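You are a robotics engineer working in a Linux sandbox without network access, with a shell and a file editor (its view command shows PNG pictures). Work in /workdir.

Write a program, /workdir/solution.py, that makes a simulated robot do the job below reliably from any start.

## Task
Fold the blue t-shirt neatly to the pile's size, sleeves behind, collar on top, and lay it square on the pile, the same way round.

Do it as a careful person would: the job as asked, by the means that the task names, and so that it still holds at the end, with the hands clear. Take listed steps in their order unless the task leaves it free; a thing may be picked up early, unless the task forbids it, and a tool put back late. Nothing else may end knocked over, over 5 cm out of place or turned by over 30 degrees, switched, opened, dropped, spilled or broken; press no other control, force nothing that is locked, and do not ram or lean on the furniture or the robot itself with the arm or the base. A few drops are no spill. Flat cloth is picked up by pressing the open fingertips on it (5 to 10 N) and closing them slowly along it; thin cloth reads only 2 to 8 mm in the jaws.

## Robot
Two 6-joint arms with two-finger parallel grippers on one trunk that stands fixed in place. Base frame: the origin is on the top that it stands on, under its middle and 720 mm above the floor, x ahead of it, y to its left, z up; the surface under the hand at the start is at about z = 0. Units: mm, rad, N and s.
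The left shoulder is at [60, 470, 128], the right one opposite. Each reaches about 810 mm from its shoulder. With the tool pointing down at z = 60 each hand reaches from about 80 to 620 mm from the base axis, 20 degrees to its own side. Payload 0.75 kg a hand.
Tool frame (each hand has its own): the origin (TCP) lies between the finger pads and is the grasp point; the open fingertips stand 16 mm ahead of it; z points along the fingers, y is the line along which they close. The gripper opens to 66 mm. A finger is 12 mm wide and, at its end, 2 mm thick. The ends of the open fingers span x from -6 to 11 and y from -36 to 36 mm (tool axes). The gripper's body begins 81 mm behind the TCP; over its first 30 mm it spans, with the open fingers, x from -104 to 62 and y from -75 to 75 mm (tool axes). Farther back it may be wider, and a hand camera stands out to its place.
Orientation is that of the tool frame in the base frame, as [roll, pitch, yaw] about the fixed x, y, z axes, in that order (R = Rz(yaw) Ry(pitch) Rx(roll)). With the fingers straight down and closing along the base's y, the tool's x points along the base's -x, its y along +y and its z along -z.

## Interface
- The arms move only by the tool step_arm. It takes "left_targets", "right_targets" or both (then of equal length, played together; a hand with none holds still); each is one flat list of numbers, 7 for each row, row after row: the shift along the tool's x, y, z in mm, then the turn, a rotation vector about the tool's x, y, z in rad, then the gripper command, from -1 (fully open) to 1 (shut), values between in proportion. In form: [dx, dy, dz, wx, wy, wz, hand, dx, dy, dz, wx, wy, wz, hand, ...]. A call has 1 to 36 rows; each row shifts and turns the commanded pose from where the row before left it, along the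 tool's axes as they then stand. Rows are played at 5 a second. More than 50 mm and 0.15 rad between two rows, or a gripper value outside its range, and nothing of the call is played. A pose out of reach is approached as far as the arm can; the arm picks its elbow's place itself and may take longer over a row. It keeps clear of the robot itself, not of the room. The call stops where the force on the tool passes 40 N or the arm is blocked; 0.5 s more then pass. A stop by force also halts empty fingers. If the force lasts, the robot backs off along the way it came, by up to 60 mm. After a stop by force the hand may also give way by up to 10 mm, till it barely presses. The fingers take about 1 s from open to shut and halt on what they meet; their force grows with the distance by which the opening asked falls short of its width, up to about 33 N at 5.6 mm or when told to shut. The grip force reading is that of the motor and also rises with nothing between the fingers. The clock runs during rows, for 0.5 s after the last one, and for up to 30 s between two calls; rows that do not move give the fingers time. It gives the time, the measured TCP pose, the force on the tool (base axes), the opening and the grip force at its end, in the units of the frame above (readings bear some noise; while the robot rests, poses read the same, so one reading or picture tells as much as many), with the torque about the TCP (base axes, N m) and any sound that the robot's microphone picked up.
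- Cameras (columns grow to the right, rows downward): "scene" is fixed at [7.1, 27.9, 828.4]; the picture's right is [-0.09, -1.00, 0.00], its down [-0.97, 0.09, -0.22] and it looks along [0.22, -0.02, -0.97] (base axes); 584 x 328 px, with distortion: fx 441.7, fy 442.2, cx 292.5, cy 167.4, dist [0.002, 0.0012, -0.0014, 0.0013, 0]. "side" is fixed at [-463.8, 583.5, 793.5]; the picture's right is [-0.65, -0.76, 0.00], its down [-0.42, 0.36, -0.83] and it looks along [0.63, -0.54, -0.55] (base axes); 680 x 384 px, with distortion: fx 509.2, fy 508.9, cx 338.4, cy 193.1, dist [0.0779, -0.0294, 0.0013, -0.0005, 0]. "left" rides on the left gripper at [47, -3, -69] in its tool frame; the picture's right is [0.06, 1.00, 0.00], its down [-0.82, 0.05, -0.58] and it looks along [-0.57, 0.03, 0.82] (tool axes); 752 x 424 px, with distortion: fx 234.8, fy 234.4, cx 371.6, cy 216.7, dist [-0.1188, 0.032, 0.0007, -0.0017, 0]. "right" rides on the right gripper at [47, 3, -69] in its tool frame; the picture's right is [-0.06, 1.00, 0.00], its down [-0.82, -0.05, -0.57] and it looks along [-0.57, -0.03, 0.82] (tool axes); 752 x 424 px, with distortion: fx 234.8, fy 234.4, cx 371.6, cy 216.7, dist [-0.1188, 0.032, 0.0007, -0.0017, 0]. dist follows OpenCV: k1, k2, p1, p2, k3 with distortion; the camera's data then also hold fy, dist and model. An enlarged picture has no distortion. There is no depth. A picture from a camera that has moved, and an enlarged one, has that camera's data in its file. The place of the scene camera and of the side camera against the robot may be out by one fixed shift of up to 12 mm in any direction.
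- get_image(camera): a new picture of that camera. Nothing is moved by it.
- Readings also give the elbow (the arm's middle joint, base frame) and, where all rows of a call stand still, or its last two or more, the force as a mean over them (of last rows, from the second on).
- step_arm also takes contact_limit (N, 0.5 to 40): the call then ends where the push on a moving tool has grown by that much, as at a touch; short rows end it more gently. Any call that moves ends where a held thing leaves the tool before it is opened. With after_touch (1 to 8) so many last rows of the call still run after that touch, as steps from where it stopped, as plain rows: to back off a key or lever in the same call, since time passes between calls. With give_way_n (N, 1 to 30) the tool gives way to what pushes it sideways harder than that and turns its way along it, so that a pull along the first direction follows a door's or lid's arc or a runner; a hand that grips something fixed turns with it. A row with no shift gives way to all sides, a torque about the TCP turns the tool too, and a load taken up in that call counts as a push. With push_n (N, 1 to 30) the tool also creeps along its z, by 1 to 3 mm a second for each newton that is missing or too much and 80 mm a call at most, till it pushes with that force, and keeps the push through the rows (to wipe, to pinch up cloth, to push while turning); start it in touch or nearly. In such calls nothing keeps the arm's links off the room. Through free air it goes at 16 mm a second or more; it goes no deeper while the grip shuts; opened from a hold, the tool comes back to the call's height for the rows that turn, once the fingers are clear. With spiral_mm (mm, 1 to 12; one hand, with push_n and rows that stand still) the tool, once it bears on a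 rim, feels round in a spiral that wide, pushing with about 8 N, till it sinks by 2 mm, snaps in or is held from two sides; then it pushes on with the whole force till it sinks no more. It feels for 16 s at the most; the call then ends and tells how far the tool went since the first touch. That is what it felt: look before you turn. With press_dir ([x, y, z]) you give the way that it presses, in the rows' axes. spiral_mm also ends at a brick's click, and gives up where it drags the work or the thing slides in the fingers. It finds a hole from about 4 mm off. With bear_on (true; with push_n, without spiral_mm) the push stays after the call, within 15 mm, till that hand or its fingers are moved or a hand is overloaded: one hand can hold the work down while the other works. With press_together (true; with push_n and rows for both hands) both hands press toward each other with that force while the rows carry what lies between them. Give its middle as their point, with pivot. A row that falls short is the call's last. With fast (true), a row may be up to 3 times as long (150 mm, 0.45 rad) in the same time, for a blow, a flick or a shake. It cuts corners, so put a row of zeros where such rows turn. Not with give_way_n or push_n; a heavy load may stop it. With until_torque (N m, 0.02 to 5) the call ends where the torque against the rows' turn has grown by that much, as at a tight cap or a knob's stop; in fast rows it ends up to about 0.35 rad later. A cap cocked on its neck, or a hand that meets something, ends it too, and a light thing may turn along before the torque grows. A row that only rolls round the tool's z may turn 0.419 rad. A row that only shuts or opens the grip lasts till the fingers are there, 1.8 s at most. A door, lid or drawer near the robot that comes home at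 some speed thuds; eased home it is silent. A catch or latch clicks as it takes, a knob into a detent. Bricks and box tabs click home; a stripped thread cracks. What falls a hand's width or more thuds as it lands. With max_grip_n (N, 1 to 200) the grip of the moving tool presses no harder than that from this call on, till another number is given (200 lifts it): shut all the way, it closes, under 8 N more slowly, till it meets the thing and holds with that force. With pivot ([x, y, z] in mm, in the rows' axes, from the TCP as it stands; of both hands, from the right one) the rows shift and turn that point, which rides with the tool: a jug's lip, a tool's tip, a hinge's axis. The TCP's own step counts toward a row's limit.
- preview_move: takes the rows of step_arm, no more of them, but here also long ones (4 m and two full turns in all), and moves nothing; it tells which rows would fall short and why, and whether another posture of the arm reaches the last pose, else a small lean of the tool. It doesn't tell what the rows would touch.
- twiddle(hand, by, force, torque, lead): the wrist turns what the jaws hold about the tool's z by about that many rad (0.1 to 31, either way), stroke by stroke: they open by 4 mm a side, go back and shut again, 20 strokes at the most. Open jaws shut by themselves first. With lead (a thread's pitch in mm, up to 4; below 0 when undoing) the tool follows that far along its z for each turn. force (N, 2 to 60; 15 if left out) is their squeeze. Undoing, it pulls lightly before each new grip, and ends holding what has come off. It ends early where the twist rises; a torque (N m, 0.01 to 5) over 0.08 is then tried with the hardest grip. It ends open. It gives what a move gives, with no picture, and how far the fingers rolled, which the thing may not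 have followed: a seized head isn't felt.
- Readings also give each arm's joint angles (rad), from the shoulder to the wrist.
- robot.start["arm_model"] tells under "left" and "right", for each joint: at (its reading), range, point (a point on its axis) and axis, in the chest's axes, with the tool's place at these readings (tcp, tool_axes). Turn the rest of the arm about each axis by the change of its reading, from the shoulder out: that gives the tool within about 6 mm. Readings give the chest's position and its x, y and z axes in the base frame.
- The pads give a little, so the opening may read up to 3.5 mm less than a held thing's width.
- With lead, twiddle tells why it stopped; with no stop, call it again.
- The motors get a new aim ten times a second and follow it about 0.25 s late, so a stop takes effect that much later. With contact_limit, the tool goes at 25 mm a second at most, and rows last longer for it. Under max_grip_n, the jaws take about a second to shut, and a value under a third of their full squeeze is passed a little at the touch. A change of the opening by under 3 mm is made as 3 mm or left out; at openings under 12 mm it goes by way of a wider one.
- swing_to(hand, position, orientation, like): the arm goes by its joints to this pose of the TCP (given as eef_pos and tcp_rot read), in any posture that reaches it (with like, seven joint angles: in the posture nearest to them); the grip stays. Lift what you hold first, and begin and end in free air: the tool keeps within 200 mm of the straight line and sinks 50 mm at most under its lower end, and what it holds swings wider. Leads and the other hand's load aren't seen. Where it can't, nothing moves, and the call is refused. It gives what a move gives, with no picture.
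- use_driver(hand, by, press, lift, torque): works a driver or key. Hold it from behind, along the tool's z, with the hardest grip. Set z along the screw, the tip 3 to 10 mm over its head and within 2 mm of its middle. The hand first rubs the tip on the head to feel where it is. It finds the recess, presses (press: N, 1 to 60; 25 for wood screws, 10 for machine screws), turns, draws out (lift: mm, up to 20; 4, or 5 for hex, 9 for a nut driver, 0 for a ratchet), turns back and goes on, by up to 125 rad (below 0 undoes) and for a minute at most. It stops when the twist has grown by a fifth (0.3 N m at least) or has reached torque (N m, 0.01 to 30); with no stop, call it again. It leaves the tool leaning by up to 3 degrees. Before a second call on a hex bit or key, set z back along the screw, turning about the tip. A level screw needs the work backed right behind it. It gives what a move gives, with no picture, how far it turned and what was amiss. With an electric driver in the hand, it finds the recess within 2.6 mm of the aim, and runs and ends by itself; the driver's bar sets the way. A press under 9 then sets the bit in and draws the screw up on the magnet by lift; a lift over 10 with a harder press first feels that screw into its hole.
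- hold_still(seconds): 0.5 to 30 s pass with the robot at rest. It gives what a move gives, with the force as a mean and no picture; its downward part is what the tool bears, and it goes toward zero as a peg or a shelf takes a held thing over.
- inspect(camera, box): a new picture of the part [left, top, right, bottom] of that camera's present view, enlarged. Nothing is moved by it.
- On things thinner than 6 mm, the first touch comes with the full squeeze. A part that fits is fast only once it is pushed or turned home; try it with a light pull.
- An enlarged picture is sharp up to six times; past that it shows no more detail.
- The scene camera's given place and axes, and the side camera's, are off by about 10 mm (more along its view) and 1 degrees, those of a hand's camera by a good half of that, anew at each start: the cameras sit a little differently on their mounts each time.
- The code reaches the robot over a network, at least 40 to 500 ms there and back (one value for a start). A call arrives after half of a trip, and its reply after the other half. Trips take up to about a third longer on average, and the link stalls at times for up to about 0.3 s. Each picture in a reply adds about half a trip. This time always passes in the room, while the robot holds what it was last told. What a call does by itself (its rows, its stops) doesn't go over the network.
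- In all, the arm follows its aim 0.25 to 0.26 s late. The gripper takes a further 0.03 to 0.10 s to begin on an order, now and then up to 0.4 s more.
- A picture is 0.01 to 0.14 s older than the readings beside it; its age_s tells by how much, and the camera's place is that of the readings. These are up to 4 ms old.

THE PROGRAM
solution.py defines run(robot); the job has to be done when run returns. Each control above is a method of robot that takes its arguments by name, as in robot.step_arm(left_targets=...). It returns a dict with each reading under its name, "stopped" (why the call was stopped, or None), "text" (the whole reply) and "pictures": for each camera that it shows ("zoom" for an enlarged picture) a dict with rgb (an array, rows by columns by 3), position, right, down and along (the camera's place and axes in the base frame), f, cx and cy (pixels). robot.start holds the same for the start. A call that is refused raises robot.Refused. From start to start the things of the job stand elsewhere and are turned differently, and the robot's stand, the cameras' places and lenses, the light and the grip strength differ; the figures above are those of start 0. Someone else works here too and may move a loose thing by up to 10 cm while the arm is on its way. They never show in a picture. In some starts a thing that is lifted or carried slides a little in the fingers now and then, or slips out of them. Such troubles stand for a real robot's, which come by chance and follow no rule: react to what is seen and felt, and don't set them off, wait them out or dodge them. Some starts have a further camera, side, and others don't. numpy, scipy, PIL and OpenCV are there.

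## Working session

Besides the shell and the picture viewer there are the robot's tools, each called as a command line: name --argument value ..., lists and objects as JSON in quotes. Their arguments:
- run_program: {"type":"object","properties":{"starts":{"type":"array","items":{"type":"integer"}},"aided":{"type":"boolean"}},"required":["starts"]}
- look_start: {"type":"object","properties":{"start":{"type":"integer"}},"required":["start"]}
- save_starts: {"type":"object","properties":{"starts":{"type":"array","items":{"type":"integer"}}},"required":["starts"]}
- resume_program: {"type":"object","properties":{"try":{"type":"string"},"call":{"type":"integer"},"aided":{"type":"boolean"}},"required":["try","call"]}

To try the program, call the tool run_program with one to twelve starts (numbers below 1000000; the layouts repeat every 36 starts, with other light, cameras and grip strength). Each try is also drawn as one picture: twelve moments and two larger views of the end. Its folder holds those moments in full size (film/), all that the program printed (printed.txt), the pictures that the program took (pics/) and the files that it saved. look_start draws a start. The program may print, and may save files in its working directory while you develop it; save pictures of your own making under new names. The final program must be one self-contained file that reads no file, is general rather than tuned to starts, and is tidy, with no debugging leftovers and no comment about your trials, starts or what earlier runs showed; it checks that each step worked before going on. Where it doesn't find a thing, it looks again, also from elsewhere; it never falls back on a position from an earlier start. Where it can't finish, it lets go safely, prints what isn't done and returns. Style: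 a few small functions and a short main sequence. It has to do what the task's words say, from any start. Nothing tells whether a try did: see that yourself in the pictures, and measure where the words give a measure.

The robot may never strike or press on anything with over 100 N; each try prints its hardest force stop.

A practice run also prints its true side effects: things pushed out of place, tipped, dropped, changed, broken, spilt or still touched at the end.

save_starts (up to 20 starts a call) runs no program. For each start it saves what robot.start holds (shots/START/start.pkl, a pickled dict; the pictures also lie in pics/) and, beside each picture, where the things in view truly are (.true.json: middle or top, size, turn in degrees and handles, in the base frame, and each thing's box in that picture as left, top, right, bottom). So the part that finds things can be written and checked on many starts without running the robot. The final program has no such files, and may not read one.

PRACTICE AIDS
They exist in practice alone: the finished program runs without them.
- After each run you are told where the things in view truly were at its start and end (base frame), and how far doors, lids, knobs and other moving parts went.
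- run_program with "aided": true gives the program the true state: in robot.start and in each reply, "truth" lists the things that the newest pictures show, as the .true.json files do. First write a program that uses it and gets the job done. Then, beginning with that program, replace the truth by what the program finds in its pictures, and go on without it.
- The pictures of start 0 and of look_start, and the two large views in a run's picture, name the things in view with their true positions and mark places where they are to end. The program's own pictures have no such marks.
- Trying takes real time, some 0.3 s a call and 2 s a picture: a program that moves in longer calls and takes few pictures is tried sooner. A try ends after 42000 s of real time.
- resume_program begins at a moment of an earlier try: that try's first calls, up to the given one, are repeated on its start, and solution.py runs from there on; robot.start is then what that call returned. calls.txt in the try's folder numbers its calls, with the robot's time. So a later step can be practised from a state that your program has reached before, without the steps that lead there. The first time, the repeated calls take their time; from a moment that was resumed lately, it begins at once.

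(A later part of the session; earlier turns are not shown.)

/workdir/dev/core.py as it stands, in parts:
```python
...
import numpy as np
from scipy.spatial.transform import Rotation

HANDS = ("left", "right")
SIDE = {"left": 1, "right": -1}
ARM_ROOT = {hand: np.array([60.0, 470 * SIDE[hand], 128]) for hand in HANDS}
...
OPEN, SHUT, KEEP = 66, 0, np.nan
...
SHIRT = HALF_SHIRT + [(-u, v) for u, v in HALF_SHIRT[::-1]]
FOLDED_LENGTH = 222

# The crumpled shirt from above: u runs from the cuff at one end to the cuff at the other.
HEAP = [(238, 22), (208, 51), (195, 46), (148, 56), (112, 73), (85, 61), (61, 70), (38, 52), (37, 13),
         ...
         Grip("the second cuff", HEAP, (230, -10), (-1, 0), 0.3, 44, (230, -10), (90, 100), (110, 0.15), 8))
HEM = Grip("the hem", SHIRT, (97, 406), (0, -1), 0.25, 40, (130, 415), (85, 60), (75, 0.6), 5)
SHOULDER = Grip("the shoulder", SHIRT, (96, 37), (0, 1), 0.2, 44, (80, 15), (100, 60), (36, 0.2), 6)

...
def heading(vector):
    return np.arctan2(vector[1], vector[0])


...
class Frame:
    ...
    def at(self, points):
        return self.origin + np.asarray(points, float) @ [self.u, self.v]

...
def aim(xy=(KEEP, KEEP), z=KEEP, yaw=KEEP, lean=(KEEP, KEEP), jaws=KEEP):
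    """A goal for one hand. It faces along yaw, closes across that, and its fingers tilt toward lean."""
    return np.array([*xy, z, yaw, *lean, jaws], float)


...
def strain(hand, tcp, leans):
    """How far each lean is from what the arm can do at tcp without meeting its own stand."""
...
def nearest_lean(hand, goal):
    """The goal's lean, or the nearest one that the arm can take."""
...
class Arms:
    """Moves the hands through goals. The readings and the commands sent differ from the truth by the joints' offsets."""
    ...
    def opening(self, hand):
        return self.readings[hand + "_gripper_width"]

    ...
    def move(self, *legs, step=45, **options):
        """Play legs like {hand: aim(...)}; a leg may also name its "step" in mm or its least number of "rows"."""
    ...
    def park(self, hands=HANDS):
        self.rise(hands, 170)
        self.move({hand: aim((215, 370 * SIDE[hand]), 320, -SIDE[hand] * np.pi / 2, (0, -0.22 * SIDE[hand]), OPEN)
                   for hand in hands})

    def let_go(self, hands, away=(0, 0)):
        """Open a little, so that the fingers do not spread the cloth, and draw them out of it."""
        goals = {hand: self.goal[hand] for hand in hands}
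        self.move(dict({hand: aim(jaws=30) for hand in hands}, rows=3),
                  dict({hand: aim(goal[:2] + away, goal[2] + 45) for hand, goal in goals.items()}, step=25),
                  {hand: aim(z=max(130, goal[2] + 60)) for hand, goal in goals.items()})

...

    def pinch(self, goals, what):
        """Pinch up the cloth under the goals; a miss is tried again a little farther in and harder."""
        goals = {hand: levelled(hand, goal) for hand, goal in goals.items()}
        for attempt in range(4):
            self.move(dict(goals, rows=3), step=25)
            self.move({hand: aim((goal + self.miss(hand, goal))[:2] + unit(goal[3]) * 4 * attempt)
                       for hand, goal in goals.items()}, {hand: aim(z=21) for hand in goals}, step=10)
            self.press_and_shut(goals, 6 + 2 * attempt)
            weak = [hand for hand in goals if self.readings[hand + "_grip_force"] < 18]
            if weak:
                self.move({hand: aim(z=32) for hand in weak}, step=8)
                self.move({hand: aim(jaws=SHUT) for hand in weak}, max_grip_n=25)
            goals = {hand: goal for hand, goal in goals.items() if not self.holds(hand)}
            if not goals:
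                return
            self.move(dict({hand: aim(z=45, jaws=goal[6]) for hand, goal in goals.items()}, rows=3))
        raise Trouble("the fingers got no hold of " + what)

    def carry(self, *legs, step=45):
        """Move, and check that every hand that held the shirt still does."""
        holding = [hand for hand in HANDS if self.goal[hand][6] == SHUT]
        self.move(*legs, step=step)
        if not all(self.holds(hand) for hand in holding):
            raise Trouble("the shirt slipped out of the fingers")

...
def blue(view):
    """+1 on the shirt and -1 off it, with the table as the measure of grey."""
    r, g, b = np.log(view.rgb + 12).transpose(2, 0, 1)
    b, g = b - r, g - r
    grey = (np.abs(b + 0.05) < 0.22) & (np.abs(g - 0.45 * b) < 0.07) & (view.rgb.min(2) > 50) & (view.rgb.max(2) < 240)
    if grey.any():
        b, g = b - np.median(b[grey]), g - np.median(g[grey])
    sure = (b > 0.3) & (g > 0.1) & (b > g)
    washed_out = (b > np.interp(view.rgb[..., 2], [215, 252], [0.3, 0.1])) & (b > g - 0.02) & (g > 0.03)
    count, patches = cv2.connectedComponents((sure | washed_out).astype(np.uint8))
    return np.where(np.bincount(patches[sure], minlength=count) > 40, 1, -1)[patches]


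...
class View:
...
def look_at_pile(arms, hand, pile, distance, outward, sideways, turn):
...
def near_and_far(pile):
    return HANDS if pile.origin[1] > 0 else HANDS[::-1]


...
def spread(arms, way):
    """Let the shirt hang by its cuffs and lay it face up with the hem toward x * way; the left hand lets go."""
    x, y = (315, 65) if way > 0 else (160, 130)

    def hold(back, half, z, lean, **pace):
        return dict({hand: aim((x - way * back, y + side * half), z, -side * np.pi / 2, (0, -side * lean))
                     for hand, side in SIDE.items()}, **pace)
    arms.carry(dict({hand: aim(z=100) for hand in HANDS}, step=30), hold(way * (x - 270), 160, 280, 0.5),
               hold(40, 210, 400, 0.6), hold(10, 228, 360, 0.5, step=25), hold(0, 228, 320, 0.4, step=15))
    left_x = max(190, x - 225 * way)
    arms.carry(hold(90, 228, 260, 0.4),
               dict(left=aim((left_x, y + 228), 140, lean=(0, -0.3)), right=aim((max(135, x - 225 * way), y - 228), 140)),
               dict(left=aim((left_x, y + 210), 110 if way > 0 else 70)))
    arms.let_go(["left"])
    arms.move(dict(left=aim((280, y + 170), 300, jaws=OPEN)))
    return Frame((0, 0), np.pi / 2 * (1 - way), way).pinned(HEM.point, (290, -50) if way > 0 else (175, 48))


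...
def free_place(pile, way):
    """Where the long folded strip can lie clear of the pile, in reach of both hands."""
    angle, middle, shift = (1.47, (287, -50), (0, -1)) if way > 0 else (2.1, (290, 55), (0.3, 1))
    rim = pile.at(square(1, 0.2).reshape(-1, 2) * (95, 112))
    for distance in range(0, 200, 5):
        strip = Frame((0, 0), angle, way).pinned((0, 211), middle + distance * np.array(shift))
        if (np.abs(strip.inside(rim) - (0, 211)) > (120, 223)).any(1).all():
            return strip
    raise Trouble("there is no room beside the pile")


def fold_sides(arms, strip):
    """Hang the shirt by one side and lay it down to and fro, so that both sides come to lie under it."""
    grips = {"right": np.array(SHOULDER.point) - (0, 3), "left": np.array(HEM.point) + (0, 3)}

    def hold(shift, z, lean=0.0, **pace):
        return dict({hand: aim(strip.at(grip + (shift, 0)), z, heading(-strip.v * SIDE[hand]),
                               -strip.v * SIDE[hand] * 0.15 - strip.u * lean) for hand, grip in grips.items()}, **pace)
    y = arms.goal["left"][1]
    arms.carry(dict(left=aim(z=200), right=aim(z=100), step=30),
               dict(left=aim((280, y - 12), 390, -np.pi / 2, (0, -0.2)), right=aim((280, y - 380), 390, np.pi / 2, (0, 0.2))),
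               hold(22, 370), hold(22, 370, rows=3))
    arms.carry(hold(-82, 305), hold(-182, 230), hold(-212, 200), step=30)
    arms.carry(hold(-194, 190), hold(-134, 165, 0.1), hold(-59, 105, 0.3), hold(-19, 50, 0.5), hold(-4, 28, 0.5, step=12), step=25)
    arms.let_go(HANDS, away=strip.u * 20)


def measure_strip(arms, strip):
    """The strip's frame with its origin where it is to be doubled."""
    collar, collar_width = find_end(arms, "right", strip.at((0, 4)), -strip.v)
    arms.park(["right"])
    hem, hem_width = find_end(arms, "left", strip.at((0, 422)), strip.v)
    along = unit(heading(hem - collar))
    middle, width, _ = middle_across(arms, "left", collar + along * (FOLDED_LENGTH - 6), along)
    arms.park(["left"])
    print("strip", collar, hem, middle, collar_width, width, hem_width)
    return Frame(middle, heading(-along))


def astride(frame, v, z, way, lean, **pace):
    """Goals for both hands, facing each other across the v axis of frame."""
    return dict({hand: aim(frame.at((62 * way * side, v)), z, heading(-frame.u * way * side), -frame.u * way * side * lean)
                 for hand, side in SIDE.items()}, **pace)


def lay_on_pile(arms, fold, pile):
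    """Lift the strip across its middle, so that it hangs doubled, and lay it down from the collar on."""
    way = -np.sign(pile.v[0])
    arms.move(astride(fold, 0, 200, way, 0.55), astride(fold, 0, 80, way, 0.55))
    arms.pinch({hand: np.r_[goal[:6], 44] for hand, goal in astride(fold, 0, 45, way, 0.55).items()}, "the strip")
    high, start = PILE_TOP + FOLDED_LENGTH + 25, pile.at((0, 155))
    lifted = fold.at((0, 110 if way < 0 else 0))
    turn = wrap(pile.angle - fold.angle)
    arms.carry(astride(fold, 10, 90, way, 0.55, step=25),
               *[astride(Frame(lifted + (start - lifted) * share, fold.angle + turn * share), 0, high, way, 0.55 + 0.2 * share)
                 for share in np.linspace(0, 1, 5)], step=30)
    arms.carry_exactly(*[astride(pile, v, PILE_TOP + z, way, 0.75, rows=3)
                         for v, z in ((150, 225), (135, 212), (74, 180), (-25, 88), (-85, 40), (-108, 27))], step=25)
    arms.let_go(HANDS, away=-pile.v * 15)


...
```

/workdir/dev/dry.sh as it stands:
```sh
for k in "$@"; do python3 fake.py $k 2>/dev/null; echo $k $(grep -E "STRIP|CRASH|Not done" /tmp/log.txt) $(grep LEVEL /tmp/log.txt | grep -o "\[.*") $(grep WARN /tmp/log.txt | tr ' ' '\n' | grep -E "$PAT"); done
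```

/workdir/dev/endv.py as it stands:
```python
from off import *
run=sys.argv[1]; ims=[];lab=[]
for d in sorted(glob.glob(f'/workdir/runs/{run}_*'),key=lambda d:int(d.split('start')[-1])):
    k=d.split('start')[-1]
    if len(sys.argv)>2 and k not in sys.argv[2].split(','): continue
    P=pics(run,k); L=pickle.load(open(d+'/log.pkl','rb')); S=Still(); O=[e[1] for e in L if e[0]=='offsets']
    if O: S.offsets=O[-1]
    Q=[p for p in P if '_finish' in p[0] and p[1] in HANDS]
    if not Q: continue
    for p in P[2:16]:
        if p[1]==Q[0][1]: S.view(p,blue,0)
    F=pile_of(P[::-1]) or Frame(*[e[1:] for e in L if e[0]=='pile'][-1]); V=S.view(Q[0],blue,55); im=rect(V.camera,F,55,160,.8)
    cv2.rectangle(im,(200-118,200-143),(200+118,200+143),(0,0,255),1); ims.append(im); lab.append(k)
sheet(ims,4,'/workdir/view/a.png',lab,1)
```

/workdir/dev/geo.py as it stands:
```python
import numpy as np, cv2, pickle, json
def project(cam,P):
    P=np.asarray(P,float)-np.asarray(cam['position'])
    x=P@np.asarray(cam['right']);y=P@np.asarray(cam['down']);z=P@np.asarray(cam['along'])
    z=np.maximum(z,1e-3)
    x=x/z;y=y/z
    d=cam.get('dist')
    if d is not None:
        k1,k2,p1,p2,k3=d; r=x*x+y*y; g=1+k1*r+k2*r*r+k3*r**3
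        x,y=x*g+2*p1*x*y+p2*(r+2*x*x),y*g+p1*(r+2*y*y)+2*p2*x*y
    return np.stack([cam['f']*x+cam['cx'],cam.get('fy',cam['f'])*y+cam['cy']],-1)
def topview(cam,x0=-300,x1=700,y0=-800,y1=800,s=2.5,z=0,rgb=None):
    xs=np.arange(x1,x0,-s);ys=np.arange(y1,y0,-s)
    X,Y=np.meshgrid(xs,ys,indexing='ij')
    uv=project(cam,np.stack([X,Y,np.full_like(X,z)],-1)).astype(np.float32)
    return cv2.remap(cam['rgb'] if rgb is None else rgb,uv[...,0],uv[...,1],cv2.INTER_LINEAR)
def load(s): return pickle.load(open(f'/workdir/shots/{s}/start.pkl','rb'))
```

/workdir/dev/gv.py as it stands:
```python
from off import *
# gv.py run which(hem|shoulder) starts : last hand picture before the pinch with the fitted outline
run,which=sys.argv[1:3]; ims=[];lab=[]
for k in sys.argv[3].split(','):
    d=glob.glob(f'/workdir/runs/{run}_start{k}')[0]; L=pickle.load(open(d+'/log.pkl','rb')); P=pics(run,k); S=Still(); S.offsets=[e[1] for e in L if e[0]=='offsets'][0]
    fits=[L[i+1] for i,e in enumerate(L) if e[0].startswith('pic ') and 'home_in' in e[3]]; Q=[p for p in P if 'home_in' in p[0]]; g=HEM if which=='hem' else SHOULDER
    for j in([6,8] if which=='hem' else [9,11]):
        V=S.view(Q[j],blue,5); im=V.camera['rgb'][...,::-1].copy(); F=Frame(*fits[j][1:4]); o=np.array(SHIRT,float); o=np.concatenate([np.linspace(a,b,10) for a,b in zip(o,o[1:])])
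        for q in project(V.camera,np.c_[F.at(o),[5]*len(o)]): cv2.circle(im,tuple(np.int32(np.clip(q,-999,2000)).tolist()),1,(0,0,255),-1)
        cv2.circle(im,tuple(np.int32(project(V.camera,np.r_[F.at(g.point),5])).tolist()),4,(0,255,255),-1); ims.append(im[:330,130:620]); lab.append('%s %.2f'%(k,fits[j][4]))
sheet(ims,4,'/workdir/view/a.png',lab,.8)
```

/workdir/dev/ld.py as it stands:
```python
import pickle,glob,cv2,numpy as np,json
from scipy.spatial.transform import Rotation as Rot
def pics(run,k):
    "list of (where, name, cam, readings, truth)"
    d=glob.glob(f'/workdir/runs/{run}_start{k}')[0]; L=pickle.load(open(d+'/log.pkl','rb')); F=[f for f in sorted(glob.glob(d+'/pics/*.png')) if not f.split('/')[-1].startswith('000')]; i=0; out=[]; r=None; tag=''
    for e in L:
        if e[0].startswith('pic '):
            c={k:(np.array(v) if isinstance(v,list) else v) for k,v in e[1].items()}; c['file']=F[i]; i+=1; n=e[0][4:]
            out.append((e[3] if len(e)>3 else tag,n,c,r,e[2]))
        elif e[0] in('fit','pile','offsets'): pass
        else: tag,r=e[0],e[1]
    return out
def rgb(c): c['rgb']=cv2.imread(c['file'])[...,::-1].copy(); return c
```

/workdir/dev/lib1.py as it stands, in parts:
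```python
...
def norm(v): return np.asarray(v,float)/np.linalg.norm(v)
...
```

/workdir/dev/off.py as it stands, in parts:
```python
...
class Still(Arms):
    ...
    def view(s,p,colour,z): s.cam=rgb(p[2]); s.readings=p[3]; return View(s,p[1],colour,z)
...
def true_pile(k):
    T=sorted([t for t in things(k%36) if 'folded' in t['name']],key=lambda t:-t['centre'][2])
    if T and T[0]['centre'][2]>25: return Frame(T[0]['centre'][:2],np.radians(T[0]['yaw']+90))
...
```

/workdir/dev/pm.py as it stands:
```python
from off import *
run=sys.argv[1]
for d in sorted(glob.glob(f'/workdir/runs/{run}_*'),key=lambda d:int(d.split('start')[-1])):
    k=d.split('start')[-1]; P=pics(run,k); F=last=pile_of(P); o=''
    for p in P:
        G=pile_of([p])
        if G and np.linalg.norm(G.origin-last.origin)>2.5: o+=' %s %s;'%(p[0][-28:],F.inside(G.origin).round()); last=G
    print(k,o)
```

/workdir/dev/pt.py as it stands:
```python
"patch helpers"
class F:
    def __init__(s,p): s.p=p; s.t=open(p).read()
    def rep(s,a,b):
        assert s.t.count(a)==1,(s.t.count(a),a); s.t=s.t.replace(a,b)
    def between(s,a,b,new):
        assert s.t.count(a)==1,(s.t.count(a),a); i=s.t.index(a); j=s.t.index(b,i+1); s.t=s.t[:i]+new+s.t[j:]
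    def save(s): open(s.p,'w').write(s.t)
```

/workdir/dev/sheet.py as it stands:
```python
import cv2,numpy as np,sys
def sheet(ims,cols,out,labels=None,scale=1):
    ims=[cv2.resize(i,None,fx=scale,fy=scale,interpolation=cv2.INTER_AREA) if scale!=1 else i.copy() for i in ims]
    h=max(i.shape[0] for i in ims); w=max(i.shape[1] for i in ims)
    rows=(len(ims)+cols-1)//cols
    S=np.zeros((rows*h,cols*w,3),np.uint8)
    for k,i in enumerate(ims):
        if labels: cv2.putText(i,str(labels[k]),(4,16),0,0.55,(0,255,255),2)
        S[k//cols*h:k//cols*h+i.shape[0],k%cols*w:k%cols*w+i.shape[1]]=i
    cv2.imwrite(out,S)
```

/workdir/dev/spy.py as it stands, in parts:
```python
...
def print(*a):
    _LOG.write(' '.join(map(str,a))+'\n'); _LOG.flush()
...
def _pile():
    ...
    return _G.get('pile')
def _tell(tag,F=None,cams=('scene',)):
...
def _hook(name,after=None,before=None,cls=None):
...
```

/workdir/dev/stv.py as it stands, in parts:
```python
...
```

```bash
cd /workdir/dev; for k in 1 2 7 12 13 17 4 20 26 28 29 32; do echo $k $(grep "FIT" ../runs/020_start$k/log.txt | sed -n '13,18p' | sed 's/ *FIT//; s/moved//; s/turn/t/; s/  */ /g' | tr '\n' '|'); done; python3 - <<'EOF'
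from off import *
ims=[]
for k,j in((28,9),(28,11),(32,9),(32,11),(7,6),(7,7),(7,8),(29,8)):
    d=f'/workdir/runs/020_start{k}'; L=pickle.load(open(d+'/log.pkl','rb')); P=pics('020',k); S=Still(); S.offsets=[e[1] for e in L if e[0]=='offsets'][0]
    Q=[p for p in P if 'home_in' in p[0]]; V=S.view(Q[j],blue,5); im=V.camera['rgb'][...,::-1].copy(); im[V.evidence<0]//=3; ims.append(im[:330,130:620])
sheet(ims,4,'/workdir/view/a.png',['']*8,.8)
EOF
```

```text
1 0.83 [-1.5 15.9] t -5| 0.95 [-0. 0.] t 0| 0.92 [-0. 0.] t 0| 0.96 [-4. 0.2] t 3| 0.79 [-2. 0.] t 0| 0.84 [-2. 0.] t 0|
2 0.82 [-7.1 11.4] t -5| 0.94 [4. 0.] t 0| 0.87 [ 4. -0.] t 0| 0.95 [-6.2 -3.7] t 3| 0.95 [2. 2.] t 0| 0.94 [-2. 0.] t 0|
7 0.60 [ 9.4 -19.5] t 8| 0.53 [-13.3 25.4] t -3| 0.63 [0. 6.] t 0| 0.91 [-4.2 -3.8] t 3| 0.92 [0. 0.] t 0| 0.93 [-2. 0.] t 0|
12 0.83 [ 4. 14.7] t -8| 0.93 [-0. -0.] t 0| 0.87 [-2. -0.] t 0| 0.88 [-7.8 4.4] t 3| 0.88 [0. 0.] t 0| 0.88 [-2. 0.] t 0|
13 0.93 [-6.1 11.1] t -11| 0.96 [ 1.9 -2.1] t 3| 0.93 [-2. 0.] t 0| 0.95 [-9.9 1.5] t 9| 0.94 [5.9 2.3] t -3| 0.93 [ 0. -0.] t 0|
17 0.77 [ 0. 16.] t 0| 0.92 [0. 2.] t 0| 0.87 [2. 0.] t 0| 0.93 [-8. 0.4] t 3| 0.91 [0. 0.] t 0| 0.90 [-4. -0.] t 0|
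4 0.92 [-2. 0.3] t -8| 0.91 [-0.1 2. ] t 3| 0.83 [-4. 0.] t 0| 0.93 [ 3. 10.3] t 6| 0.90 [0. 0.] t 0| 0.89 [2. 2.] t 0|
20 0.90 [-1.2 18.1] t -3| 0.93 [2. 0.] t 0| 0.88 [-6. 0.] t 0| 0.84 [-25.6 9.3] t -3| 0.83 [ 2. -0.] t 0| 0.84 [-2. 0.] t 0|
26 0.89 [-9.1 7.3] t -8| 0.89 [-2. -2.] t 0| 0.81 [2. 2.] t 0| 0.93 [-11. 19.5] t 3| 0.89 [-2. -2.] t 0| 0.89 [2. 2.] t 0|
28 0.84 [-0.3 12.2] t -8| 0.91 [-0. -0.] t 0| 0.84 [-2. -0.] t 0| 0.92 [-7.4 12.4] t -3| 0.85 [7.8 4.4] t 3| 0.83 [-2. 0.] t 0|
29 0.90 [13.1 23.4] t -3| 0.93 [-0. 0.] t 0| 0.88 [-2. -0.] t 0| 0.82 [-21.1 10.2] t -6| 0.80 [-0. 2.] t 0| 0.76 [ 0. -2.] t 0|
32 0.88 [-7. 10.7] t -5| 0.90 [-0.1 -2. ] t -3| 0.83 [-8. 0.] t 0| 0.87 [0.4 4. ] t -6| 0.82 [-2. -0.] t 0| 0.81 [0. 0.] t 0|
```

View /workdir/view/a.png

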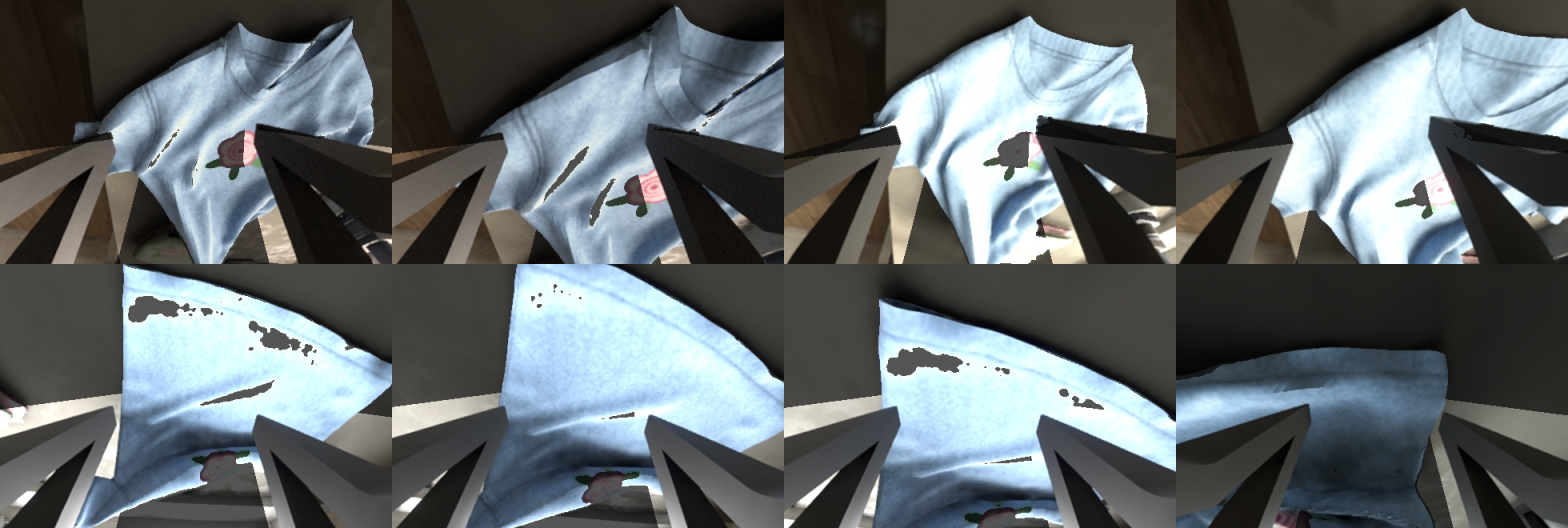

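```bash
cd /workdir/dev
python3 - <<'EOF'
from off import *
for k in range(36):
    F=true_pile(k)
    if F is None: print(k,'none'); continue
    n,f=near_and_far(F); s=-1 if (F.u@(ARM_ROOT[f][:2]-F.origin))<0 else 1; o=[]
    for v,z in((150,267),(74,222),(-25,130),(-108,69)):
        p=np.r_[F.at((46*s,v)),z]; g=aim(p[:2],z,0,-F.u*s*.8); l=nearest_lean(f,g); q=F.at((-46*s,v)); gn=aim(q,z,0,F.u*s*.8); ln=nearest_lean(n,gn)
        o.append('%3d %.2f %+.2f s%2d n%.2f'%(np.linalg.norm((p-ARM_ROOT[f])[:2]),l@(-F.u*s),l@F.v,strain(f,p,l[None])[0],ln@(F.u*s)))
    print('%2d'%k,F.origin.astype(int),'%4.0f'%np.degrees(F.angle),' | '.join(o))
EOF
```

```text
 0 [ 280 -223]   12 712 1.04 +0.10 s 0 n0.80 | 692 0.82 +0.02 s 0 n0.80 | 679 0.80 -0.00 s 0 n0.80 | 678 0.80 -0.00 s 0 n0.80
 1 [ 222 -250]   25 675 0.82 +0.00 s 0 n0.80 | 680 0.80 +0.00 s 0 n0.80 | 699 0.80 +0.00 s 0 n0.80 | 725 0.79 -0.07 s 0 n0.77
 2 [ 219 -260]   10 723 1.09 +0.09 s 0 n0.80 | 708 0.89 +0.01 s 0 n0.80 | 700 0.80 -0.00 s 0 n0.80 | 704 0.80 -0.00 s 0 n0.57
 3 [ 188 -274]  -10 778 1.42 +0.68 s 0 n0.80 | 741 1.10 +0.24 s 0 n0.80 | 703 0.80 +0.00 s 0 n0.62 | 680 0.80 +0.00 s 0 n0.48
 4 [163 210]  181 633 0.80 -0.00 s 0 n0.80 | 633 0.80 -0.00 s 0 n0.80 | 647 0.80 -0.00 s 0 n0.80 | 670 0.80 -0.00 s 0 n0.80
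 5 [140 219]  152 722 0.87 +0.63 s 0 n0.32 | 683 0.79 +0.14 s 0 n0.73 | 641 0.80 -0.00 s 0 n0.80 | 617 0.80 -0.00 s 0 n0.80
 6 [ 192 -247]    9 703 0.98 +0.05 s 0 n0.80 | 689 0.80 +0.00 s 0 n0.80 | 682 0.80 +0.00 s 0 n0.80 | 688 0.80 -0.01 s 0 n0.51
 7 [ 250 -294]   23 731 1.13 +0.02 s 0 n0.80 | 733 1.03 -0.03 s 0 n0.80 | 746 0.96 -0.06 s 0 n0.80 | 767 1.07 -0.14 s 0 n0.80
 8 [ 224 -260]   30 672 0.81 +0.00 s 0 n0.80 | 684 0.80 -0.00 s 0 n0.80 | 712 0.81 -0.01 s 0 n0.80 | 745 0.89 -0.22 s 0 n0.80
 9 [170 185]  179 612 0.80 +0.00 s 0 n0.80 | 611 0.80 +0.00 s 0 n0.80 | 623 0.80 +0.00 s 0 n0.80 | 644 0.80 +0.00 s 0 n0.80
10 [231 267]  175 704 0.97 +0.01 s 0 n0.34 | 703 0.86 -0.01 s 0 n0.75 | 715 0.80 +0.00 s 0 n0.80 | 734 0.85 -0.03 s 0 n0.80
11 [127 233]  207 595 0.80 -0.00 s 0 n0.80 | 628 0.80 -0.00 s 0 n0.80 | 682 0.80 -0.00 s 0 n0.66 | 734 0.95 -0.22 s 0 n0.73
12 [ 144 -208]  -22 732 1.17 +0.42 s 0 n0.80 | 684 0.91 +0.09 s 0 n0.80 | 630 0.80 +0.00 s 0 n0.80 | 594 0.80 +0.00 s 0 n0.80
13 [ 201 -182]   33 584 0.80 -0.00 s 0 n0.80 | 600 0.80 -0.00 s 0 n0.80 | 634 0.80 -0.00 s 0 n0.80 | 672 0.65 -0.20 s 0 n0.80
14 [ 169 -223]   19 645 0.80 -0.00 s 0 n0.80 | 646 0.80 -0.00 s 0 n0.80 | 661 0.80 -0.00 s 0 n0.80 | 684 0.66 -0.23 s 0 n0.57
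15 [ 186 -252]   -1 732 1.15 +0.22 s 0 n0.80 | 706 0.91 +0.05 s 0 n0.80 | 683 0.80 -0.00 s 0 n0.77 | 674 0.80 -0.00 s 0 n0.51
16 [ 221 -233]  -19 776 1.25 +0.92 s 0 n0.80 | 726 1.09 +0.28 s 0 n0.80 | 668 0.80 +0.00 s 0 n0.80 | 628 0.80 +0.00 s 0 n0.80
17 [ 220 -252]   34 653 0.80 -0.00 s 0 n0.80 | 671 0.80 -0.00 s 0 n0.80 | 707 0.81 -0.01 s 0 n0.80 | 745 0.87 -0.29 s 0 n0.80
18 [213 203]  208 563 0.80 -0.00 s 0 n0.80 | 607 0.80 -0.00 s 0 n0.80 | 673 0.80 -0.01 s 0 n0.80 | 734 0.95 -0.34 s 0 n0.80
19 [ 188 -237]  -27 786 1.17 +1.29 s 2 n0.80 | 731 1.10 +0.39 s 0 n0.80 | 666 0.80 +0.00 s 0 n0.80 | 619 0.80 +0.00 s 0 n0.80
20 [230 285]  193 677 0.87 -0.02 s 0 n0.52 | 701 0.92 -0.03 s 0 n0.58 | 744 1.01 -0.17 s 0 n0.80 | 788 1.11 -0.74 s 0 n0.80
21 [ 244 -243]  -25 809 1.11 +1.29 s25 n0.80 | 752 1.14 +0.57 s 0 n0.80 | 685 0.81 +0.02 s 0 n0.80 | 634 0.80 -0.00 s 0 n0.80
22 [ 179 -224]   13 666 0.80 -0.00 s 0 n0.80 | 657 0.80 -0.00 s 0 n0.80 | 660 0.80 -0.00 s 0 n0.80 | 673 0.74 -0.12 s 0 n0.60
23 [  72 -210]  -16 697 1.01 +0.14 s 0 n0.80 | 663 0.80 +0.00 s 0 n0.77 | 628 0.80 +0.00 s 0 n0.80 | 611 0.77 -0.22 s 0 n0.80
24 [ 144 -235]   -2 704 1.01 +0.11 s 0 n0.80 | 680 0.80 +0.00 s 0 n0.80 | 660 0.80 +0.00 s 0 n0.69 | 655 0.77 -0.07 s 0 n0.65
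25 [ 175 -244]   34 629 0.80 -0.00 s 0 n0.80 | 652 0.80 -0.00 s 0 n0.80 | 693 0.80 -0.00 s 0 n0.80 | 736 0.69 -0.45 s 0 n0.65
26 [235 181]  173 623 0.80 -0.00 s 0 n0.80 | 621 0.80 -0.00 s 0 n0.80 | 632 0.80 -0.00 s 0 n0.80 | 653 0.80 -0.00 s 0 n0.80
27 [260 229]  193 623 0.80 +0.00 s 0 n0.80 | 652 0.80 +0.00 s 0 n0.80 | 700 0.83 -0.02 s 0 n0.80 | 748 0.98 -0.28 s 0 n0.80
28 [273 261]  155 754 1.27 +0.30 s 0 n0.78 | 731 1.03 +0.10 s 0 n0.80 | 712 0.80 -0.00 s 0 n0.80 | 706 0.80 -0.00 s 0 n0.80
29 [243 286]  204 656 0.82 -0.04 s 0 n0.74 | 696 0.94 -0.13 s 0 n0.65 | 758 1.06 -0.42 s 0 n0.80 | 815 0.81 -0.83 s80 n0.80
30 [220 252]  153 749 1.24 +0.33 s 0 n0.51 | 718 0.99 +0.10 s 0 n0.80 | 688 0.80 -0.00 s 0 n0.80 | 674 0.80 -0.00 s 0 n0.80
31 [154 226]  184 641 0.80 -0.00 s 0 n0.80 | 645 0.80 -0.00 s 0 n0.69 | 663 0.80 -0.00 s 0 n0.80 | 688 0.80 -0.00 s 0 n0.80
32 [153 180]  171 631 0.76 +0.10 s 0 n0.80 | 616 0.80 -0.00 s 0 n0.80 | 610 0.80 -0.00 s 0 n0.80 | 618 0.80 -0.00 s 0 n0.80
33 none
34 [ 197 -167]   14 618 0.80 +0.00 s 0 n0.80 | 607 0.80 +0.00 s 0 n0.80 | 606 0.80 +0.00 s 0 n0.80 | 618 0.77 -0.04 s 0 n0.80
35 [ 228 -244]   30 659 0.80 -0.00 s 0 n0.80 | 670 0.80 -0.00 s 0 n0.80 | 697 0.80 -0.00 s 0 n0.80 | 729 0.82 -0.13 s 0 n0.80
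```

```bash
cd /workdir/dev; python3 - <<'EOF'
from pt import F
f=F('core.py')
f.rep('''    return np.where(np.bincount(patches[sure], minlength=count) > 40, 1, -1)[patches]
''','''    shirt = (np.bincount(patches[sure], minlength=count) > 40)[patches]
    return np.where(binary_fill_holes(shirt), 1, -1)
''')
f.rep("from scipy.spatial","from scipy.ndimage import binary_fill_holes\nfrom scipy.spatial")
f.rep("SHIRT, (97, 406)","SHIRT, (89, 406)"); f.rep("SHIRT, (96, 37)","SHIRT, (89, 34)")
f.between('''            weak = [hand for hand in goals''','''            goals = {hand: goal for''','''            self.tighten(goals)
''')
f.rep('''    def pinch(self''','''    def tighten(self, hands):
        weak = [hand for hand in hands if self.readings[hand + "_grip_force"] < 16]
        if weak:
            self.move({hand: aim(jaws=SHUT) for hand in weak}, max_grip_n=200)

    def pinch(self''')
f.rep("x, y = (315, 65) if way > 0 else (160, 130)","x, y, last = (330, 65, 175) if way > 0 else (160, 130, 140)")
f.between("    arms.carry(hold(90, 228, 260, 0.4),",'    arms.let_go(["left"])','''    arms.carry(hold(90, 228, 260, 0.4),
               dict(left=aim((left_x, y + 228), last, lean=(0, -0.3)), right=aim((max(135, x - 225 * way), y - 228), last)),
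               dict(left=aim((left_x, y + 210), 150 if way > 0 else 70)))
''')
f.rep("(290, -50) if way > 0 else (175, 48)","(315, -42) if way > 0 else (162, 56)")
f.rep("> (120, 223))","> (132, 223))")
f.between('''    grips = {"right": np.array(SHOULDER''',"def measure_strip",'''    def hold(u, z, lean=0.0, **pace):
        return dict({hand: aim(strip.at((u, v)), z, heading(-strip.v * SIDE[hand]), -strip.v * SIDE[hand] * 0.15 - strip.u * lean)
                     for hand, v in (("right", SHOULDER.point[1] - 3), ("left", HEM.point[1] + 3))}, **pace)
    y = arms.goal["left"][1]
    arms.carry(dict(left=aim(z=200), right=aim(z=100), step=30),
               dict(left=aim((280, y - 12), 390, -np.pi / 2, (0, -0.2)), right=aim((280, y - 382), 390, np.pi / 2, (0, 0.2))),
               hold(119, 362), hold(119, 362, rows=3))
    arms.carry(hold(15, 297), hold(-85, 222), hold(-115, 192), step=30)
    arms.carry(hold(-97, 182), hold(-45, 155, 0.1), hold(5, 108, 0.3), hold(33, 80, 0.5), hold(68, 56, 0.5),
               hold(85, 28, 0.5, step=12), step=25)
    arms.let_go(HANDS, away=strip.u * 12)


''')
f.rep("frame.at((62 * way * side, v))","frame.at((HALF * way * side, v))")
f.rep("FOLDED_LENGTH = 222\n","FOLDED_LENGTH = 222\nHALF, LEAN, MORE = 46, 0.68, 0.12\n")
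f.t=f.t.replace("way, 0.55 + 0.2 * share","way, LEAN + MORE * share").replace("way, 0.55","way, LEAN").replace("way, 0.75","way, LEAN + MORE")
f.save()
f=F('gv.py'); f.rep("    fits=[","    [S.view(p,blue,0) for p in P[2:17] if p[1] in HANDS]\n    fits=["); f.save()
EOF
cat > real.py <<'EOF'
def _setup(s):
    def stage(tag,F=lambda r,*a:r): return lambda r,*a:_tell(tag,F(r,*a))
    _hook('spread',stage('spread')); _hook('lay_collar',stage('collar')); _hook('fold_sides',stage('strip',lambda r,a,f:f))
    _hook('measure_strip',lambda r,a,f:_tell('fold',r,()))
    _hook('carry_exactly',before=lambda *a,**k:_tell('hang',_pile(),('scene','side')),cls=Arms)
    v=_VAR.get(round(float(np.sum(s.start['left_eef_pos'])+np.sum(s.start['right_eef_pos'])),1),{}); globals().update(v); print('VARIANT',v)
    def tighten(a,hands):
        for n,(jaws,opt) in enumerate((([SHUT],dict(max_grip_n=200)),([SHUT],dict(max_grip_n=18)),([1,SHUT],{}),([11,SHUT],dict(max_grip_n=25)))):
            weak=[h for h in hands if a.readings[h+'_grip_force']<16]
            if not weak: return
            b=[(a.opening(h),a.readings[h+'_grip_force']) for h in weak]
            for j in jaws: a.move({h:aim(jaws=j) for h in weak},**opt)
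            print('  REMEDY',n,b,[(a.opening(h),a.readings[h+'_grip_force']) for h in weak])
    Arms.tighten=tighten
def _finish(s):
    a=_G['arms']; P=_pile(); print('FINISH'); _tell('end',P,('scene','side'))
    n,f=near_and_far(P); look_at_pile(a,n,P,340,0,0,0); _tell('end',P,()); a.park([n]); look_at_pile(a,f,P,260,.9,0,0); a.park([f])
EOF
cat > mk.py <<'EOF'
"mk.py 'starts:dict' ... -> dev solution with per-start variants"
import sys,pickle,numpy as np
V={}
for a in sys.argv[1:]:
    ks,d=a.split(':',1)
    for k in ks.split(','):
        s=pickle.load(open(f'/workdir/shots/{k}/start.pkl','rb')); V.setdefault(round(float(np.sum(s['left_eef_pos'])+np.sum(s['right_eef_pos'])),1),{}).update(eval('dict(%s)'%d))
open('/workdir/solution.py','w').write(''.join(open(f).read() for f in('core.py','spy.py','real.py'))+'_VAR=%r\n'%V)
EOF
python3 mk.py 2,17,7,20,29,32:HALF=54,LEAN=.58,MORE=.2; PAT='.' bash dry.sh 1 2 7 12 13 17 4 20 26 28 29 32 | cut -c1-260; grep VARIANT /tmp/log.txt
```

```text
1 STRIP at [413. -72.1] WARN spread/basel:-42 lay_on_pile/baser:-10 lay_on_pile.let_go/baser:-16 park.rise/baser:-16 park/baser:-16
2 STRIP at [413. -72.1] WARN spread/basel:-42 lay_on_pile/hands:-11 lay_on_pile/baser:-41 lay_on_pile.let_go/baser:-44 park.rise/baser:-44 park/baser:-44
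7 STRIP at [407. -92.1] WARN spread/basel:-42 lay_on_pile/hands:-10 lay_on_pile.let_go/baser:-14 park.rise/baser:-14 park/baser:-14
12 STRIP at [ 404. -102.1] WARN spread/basel:-42 lay_on_pile/baser:-27 lay_on_pile/polel:-38 lay_on_pile.let_go/polel:-45 park/baser:-18
13 STRIP at [416. -62.1] WARN spread/basel:-42 park/polel:-10
17 STRIP at [407. -92.1] WARN spread/basel:-42 lay_on_pile/hands:-10 lay_on_pile.let_go/baser:-11 park.rise/baser:-11 park/baser:-10
4 STRIP at [ 265.8 -329.9] WARN lay_collar/baser:-11 lay_on_pile/basel:-39
20 STRIP at [ 265.8 -269.9] WARN lay_collar/baser:-11 lay_on_pile/hands:-15 lay_on_pile/basel:-38
26 STRIP at [ 265.8 -359.9] WARN lay_collar/baser:-11 lay_on_pile/basel:-28
28 STRIP at [ 265.8 -304.9] WARN lay_collar/baser:-11 lay_on_pile/basel:-14
29 STRIP at [ 265.8 -294.9] WARN lay_collar/baser:-11 lay_on_pile/hands:-15 lay_on_pile/basel:-39
32 STRIP at [ 265.8 -369.9] WARN lay_collar/baser:-11 lay_on_pile/hands:-13 lay_on_pile/poler:-23 lay_on_pile/basel:-34
VARIANT {'HALF': 54, 'LEAN': 0.58, 'MORE': 0.2}
```

run_program --starts '[1,2,4,7,12,13,17,20,26,28,29,32]' --aided true

```text
start 1: the program ran to its end; ended at 188 s after 119 calls; force stops 0; side effects: none; picture: runs/021_start1/film.png
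truly, at the start (base frame, mm): blue t-shirt middle [262.0, 71.0, 25.0], its own corners (two of the hem, then the upper outer ends) [[223.0, 80.0, 2.0], [270.0, 37.0, 39.0], [299.0, -32.0, 18.0], [197.0, 168.0, 1.0]], the middle of its top edge [388.0, 35.0, 5.0], 22% lying open; folded t-shirt middle [222.0, -250.0, 31.0], turned -65.0 degrees; folded t-shirt middle [229.0, -244.0, 10.0], turned -68.0 degrees
truly, at the end (base frame, mm): blue t-shirt middle [205.0, -257.0, 59.0], its own corners (two of the hem, then the upper outer ends) [[268.0, -188.0, 53.0], [309.0, -262.0, 53.0], [268.0, -229.0, 75.0], [262.0, -257.0, 59.0]], the middle of its top edge [302.0, -208.0, 43.0], 26% lying open; folded t-shirt middle [222.0, -251.0, 31.0], turned -65.0 degrees; folded t-shirt middle [229.0, -244.0, 10.0], turned -68.0 degrees

start 2: the program ran to its end; ended at 235 s after 119 calls; force stops 0; side effects: none; picture: runs/021_start2/film.png
truly, at the start (base frame, mm): blue t-shirt middle [245.0, 20.0, 25.0], its own corners (two of the hem, then the upper outer ends) [[205.0, 24.0, 2.0], [257.0, -13.0, 39.0], [294.0, -79.0, 18.0], [169.0, 108.0, 1.0]], the middle of its top edge [375.0, -3.0, 5.0], 22% lying open; folded t-shirt middle [219.0, -260.0, 31.0], turned -80.0 degrees; folded t-shirt middle [230.0, -248.0, 10.0], turned -83.0 degrees
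truly, at the end (base frame, mm): blue t-shirt middle [199.0, -258.0, 54.0], its own corners (two of the hem, then the upper outer ends) [[281.0, -146.0, 46.0], [298.0, -318.0, 50.0], [256.0, -230.0, 60.0], [272.0, -236.0, 49.0]], the middle of its top edge [308.0, -248.0, 43.0], 30% lying open; folded t-shirt middle [219.0, -260.0, 31.0], turned -80.0 degrees; folded t-shirt middle [230.0, -248.0, 10.0], turned -83.0 degrees

start 4: the program ran to its end; ended at 211 s after 127 calls; force stops 0; side effects: none; picture: runs/021_start4/film.png
truly, at the start (base frame, mm): blue t-shirt middle [202.0, -61.0, 25.0], its own corners (two of the hem, then the upper outer ends) [[240.0, -75.0, 2.0], [199.0, -27.0, 39.0], [178.0, 46.0, 18.0], [255.0, -166.0, 1.0]], the middle of its top edge [82.0, -9.0, 5.0], 22% lying open; folded t-shirt middle [163.0, 210.0, 31.0], turned 91.0 degrees
truly, at the end (base frame, mm): blue t-shirt middle [180.0, 219.0, 54.0], its own corners (two of the hem, then the upper outer ends) [[88.0, 182.0, 56.0], [97.0, 281.0, 47.0], [112.0, 201.0, 48.0], [122.0, 252.0, 52.0]], the middle of its top edge [64.0, 215.0, 43.0], 28% lying open; folded t-shirt middle [169.0, 211.0, 31.0], turned 90.0 degrees; folded t-shirt middle [159.0, 208.0, 10.0], turned 88.0 degrees

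start 7: the program ran to its end; ended at 198 s after 119 calls; force stops 0; side effects: none; picture: runs/021_start7/film.png
truly, at the start (base frame, mm): blue t-shirt middle [247.0, 34.0, 25.0], its own corners (two of the hem, then the upper outer ends) [[206.0, 35.0, 2.0], [260.0, 2.0, 39.0], [302.0, -60.0, 18.0], [164.0, 117.0, 1.0]], the middle of its top edge [377.0, 22.0, 5.0], 22% lying open; folded t-shirt middle [250.0, -294.0, 31.0], turned -67.0 degrees; folded t-shirt middle [258.0, -287.0, 10.0], turned -69.0 degrees
truly, at the end (base frame, mm): blue t-shirt middle [242.0, -300.0, 57.0], its own corners (two of the hem, then the upper outer ends) [[311.0, -196.0, 47.0], [328.0, -339.0, 45.0], [314.0, -281.0, 68.0], [310.0, -311.0, 50.0]], the middle of its top edge [331.0, -241.0, 43.0], 27% lying open; folded t-shirt middle [250.0, -295.0, 31.0], turned -67.0 degrees; folded t-shirt middle [258.0, -287.0, 10.0], turned -69.0 degrees

start 12: the program ran to its end; ended at 195 s after 119 calls; force stops 0; side effects: none; picture: runs/021_start12/film.png
truly, at the start (base frame, mm): blue t-shirt middle [253.0, 76.0, 25.0], its own corners (two of the hem, then the upper outer ends) [[213.0, 73.0, 2.0], [270.0, 45.0, 39.0], [318.0, -13.0, 18.0], [164.0, 151.0, 1.0]], the middle of its top edge [385.0, 76.0, 5.0], 23% lying open; folded t-shirt middle [144.0, -208.0, 31.0], turned -112.0 degrees; folded t-shirt middle [153.0, -204.0, 10.0], turned -115.0 degrees
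truly, at the end (base frame, mm): blue t-shirt middle [128.0, -208.0, 58.0], its own corners (two of the hem, then the upper outer ends) [[211.0, -224.0, 56.0], [182.0, -297.0, 50.0], [185.0, -229.0, 69.0], [173.0, -236.0, 47.0]], the middle of its top edge [228.0, -252.0, 43.0], 27% lying open; folded t-shirt middle [143.0, -208.0, 31.0], turned -112.0 degrees; folded t-shirt middle [153.0, -204.0, 10.0], turned -115.0 degrees

start 13: the program ran to its end; ended at 193 s after 129 calls; force stops 0; side effects: none; picture: runs/021_start13/film.png
truly, at the start (base frame, mm): blue t-shirt middle [146.0, 108.0, 25.0], its own corners (two of the hem, then the upper outer ends) [[107.0, 117.0, 2.0], [154.0, 74.0, 39.0], [183.0, 5.0, 18.0], [80.0, 205.0, 1.0]], the middle of its top edge [272.0, 72.0, 5.0], 23% lying open; folded t-shirt middle [201.0, -182.0, 31.0], turned -57.0 degrees; folded t-shirt middle [206.0, -177.0, 10.0], turned -60.0 degrees
truly, at the end (base frame, mm): blue t-shirt middle [184.0, -189.0, 57.0], its own corners (two of the hem, then the upper outer ends) [[220.0, -88.0, 46.0], [286.0, -167.0, 48.0], [240.0, -163.0, 70.0], [208.0, -163.0, 62.0]], the middle of its top edge [282.0, -136.0, 43.0], 28% lying open; folded t-shirt middle [200.0, -183.0, 31.0], turned -58.0 degrees; folded t-shirt middle [205.0, -177.0, 10.0], turned -60.0 degrees

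start 17: the program ran to its end; ended at 205 s after 119 calls; force stops 0; side effects: none; picture: runs/021_start17/film.png
truly, at the start (base frame, mm): blue t-shirt middle [286.0, 87.0, 25.0], its own corners (two of the hem, then the upper outer ends) [[247.0, 96.0, 2.0], [293.0, 53.0, 39.0], [322.0, -16.0, 18.0], [221.0, 185.0, 1.0]], the middle of its top edge [412.0, 49.0, 5.0], 23% lying open; folded t-shirt middle [220.0, -252.0, 31.0], turned -56.0 degrees; folded t-shirt middle [225.0, -247.0, 10.0], turned -59.0 degrees
truly, at the end (base frame, mm): blue t-shirt middle [204.0, -265.0, 59.0], its own corners (two of the hem, then the upper outer ends) [[246.0, -178.0, 63.0], [293.0, -247.0, 52.0], [270.0, -250.0, 76.0], [249.0, -248.0, 75.0]], the middle of its top edge [292.0, -203.0, 43.0], 27% lying open; folded t-shirt middle [219.0, -254.0, 31.0], turned -56.0 degrees; folded t-shirt middle [225.0, -247.0, 10.0], turned -59.0 degrees

start 20: the program ran to its end; ended at 199 s after 125 calls; force stops 0; side effects: none; picture: runs/021_start20/film.png
truly, at the start (base frame, mm): blue t-shirt middle [230.0, -15.0, 25.0], its own corners (two of the hem, then the upper outer ends) [[266.0, -33.0, 2.0], [231.0, 20.0, 39.0], [221.0, 94.0, 18.0], [269.0, -125.0, 1.0]], the middle of its top edge [117.0, 52.0, 5.0], 23% lying open; folded t-shirt middle [230.0, 285.0, 31.0], turned 103.0 degrees; folded t-shirt middle [220.0, 273.0, 10.0], turned 101.0 degrees
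truly, at the end (base frame, mm): blue t-shirt middle [245.0, 288.0, 57.0], its own corners (two of the hem, then the upper outer ends) [[196.0, 182.0, 40.0], [152.0, 333.0, 47.0], [162.0, 304.0, 67.0], [173.0, 254.0, 46.0]], the middle of its top edge [140.0, 259.0, 43.0], 28% lying open; folded t-shirt middle [230.0, 285.0, 31.0], turned 103.0 degrees; folded t-shirt middle [220.0, 273.0, 10.0], turned 101.0 degrees

start 26: the program ran to its end; ended at 249 s after 127 calls; force stops 0; side effects: none; picture: runs/021_start26/film.png
truly, at the start (base frame, mm): blue t-shirt middle [175.0, -92.0, 25.0], its own corners (two of the hem, then the upper outer ends) [[206.0, -119.0, 2.0], [185.0, -59.0, 39.0], [193.0, 16.0, 18.0], [186.0, -209.0, 1.0]], the middle of its top edge [82.0, 0.0, 5.0], 22% lying open; folded t-shirt middle [235.0, 181.0, 31.0], turned 83.0 degrees; folded t-shirt middle [225.0, 184.0, 10.0], turned 81.0 degrees
truly, at the end (base frame, mm): blue t-shirt middle [247.0, 179.0, 55.0], its own corners (two of the hem, then the upper outer ends) [[178.0, 139.0, 51.0], [166.0, 261.0, 43.0], [176.0, 185.0, 46.0], [185.0, 214.0, 57.0]], the middle of its top edge [141.0, 207.0, 43.0], 30% lying open; folded t-shirt middle [235.0, 181.0, 31.0], turned 83.0 degrees; folded t-shirt middle [225.0, 184.0, 10.0], turned 81.0 degrees

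start 28: the program ran to its end; ended at 194 s after 119 calls; force stops 0; side effects: none; picture: runs/021_start28/film.png
truly, at the start (base frame, mm): blue t-shirt middle [178.0, -77.0, 25.0], its own corners (two of the hem, then the upper outer ends) [[213.0, -97.0, 2.0], [180.0, -42.0, 39.0], [172.0, 32.0, 18.0], [212.0, -189.0, 1.0]], the middle of its top edge [68.0, -6.0, 5.0], 22% lying open; folded t-shirt middle [273.0, 261.0, 31.0], turned 65.0 degrees; folded t-shirt middle [264.0, 257.0, 10.0], turned 63.0 degrees
truly, at the end (base frame, mm): blue t-shirt middle [291.0, 263.0, 58.0], its own corners (two of the hem, then the upper outer ends) [[197.0, 263.0, 51.0], [240.0, 364.0, 59.0], [232.0, 315.0, 53.0], [246.0, 323.0, 68.0]], the middle of its top edge [195.0, 318.0, 50.0], 27% lying open; folded t-shirt middle [273.0, 261.0, 31.0], turned 65.0 degrees; folded t-shirt middle [264.0, 257.0, 10.0], turned 63.0 degrees

start 29: the program ran to its end; ended at 202 s after 127 calls; force stops 0; side effects: none; picture: runs/021_start29/film.png
truly, at the start (base frame, mm): blue t-shirt middle [203.0, -7.0, 25.0], its own corners (two of the hem, then the upper outer ends) [[240.0, -23.0, 2.0], [202.0, 28.0, 39.0], [186.0, 101.0, 18.0], [249.0, -114.0, 1.0]], the middle of its top edge [86.0, 52.0, 5.0], 23% lying open; folded t-shirt middle [243.0, 286.0, 31.0], turned 114.0 degrees; folded t-shirt middle [235.0, 279.0, 10.0], turned 112.0 degrees
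truly, at the end (base frame, mm): blue t-shirt middle [244.0, 310.0, 58.0], its own corners (two of the hem, then the upper outer ends) [[176.0, 267.0, 55.0], [190.0, 287.0, 52.0], [156.0, 292.0, 45.0], [197.0, 323.0, 58.0]], the middle of its top edge [124.0, 266.0, 50.0], 29% lying open; folded t-shirt middle [243.0, 286.0, 31.0], turned 114.0 degrees; folded t-shirt middle [235.0, 280.0, 10.0], turned 112.0 degrees

start 32: the program ran to its end; ended at 209 s after 125 calls; force stops 0; side effects: none; picture: runs/021_start32/film.png
truly, at the start (base frame, mm): blue t-shirt middle [210.0, -68.0, 25.0], its own corners (two of the hem, then the upper outer ends) [[246.0, -87.0, 2.0], [213.0, -33.0, 39.0], [204.0, 41.0, 18.0], [247.0, -179.0, 1.0]], the middle of its top edge [99.0, 2.0, 5.0], 22% lying open; folded t-shirt middle [153.0, 180.0, 31.0], turned 81.0 degrees; folded t-shirt middle [143.0, 183.0, 10.0], turned 78.0 degrees
truly, at the end (base frame, mm): blue t-shirt middle [168.0, 183.0, 58.0], its own corners (two of the hem, then the upper outer ends) [[64.0, 158.0, 53.0], [88.0, 229.0, 53.0], [112.0, 175.0, 54.0], [91.0, 225.0, 57.0]], the middle of its top edge [65.0, 208.0, 43.0], 26% lying open; folded t-shirt middle [155.0, 179.0, 31.0], turned 80.0 degrees; folded t-shirt middle [145.0, 182.0, 10.0], turned 77.0 degrees
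```

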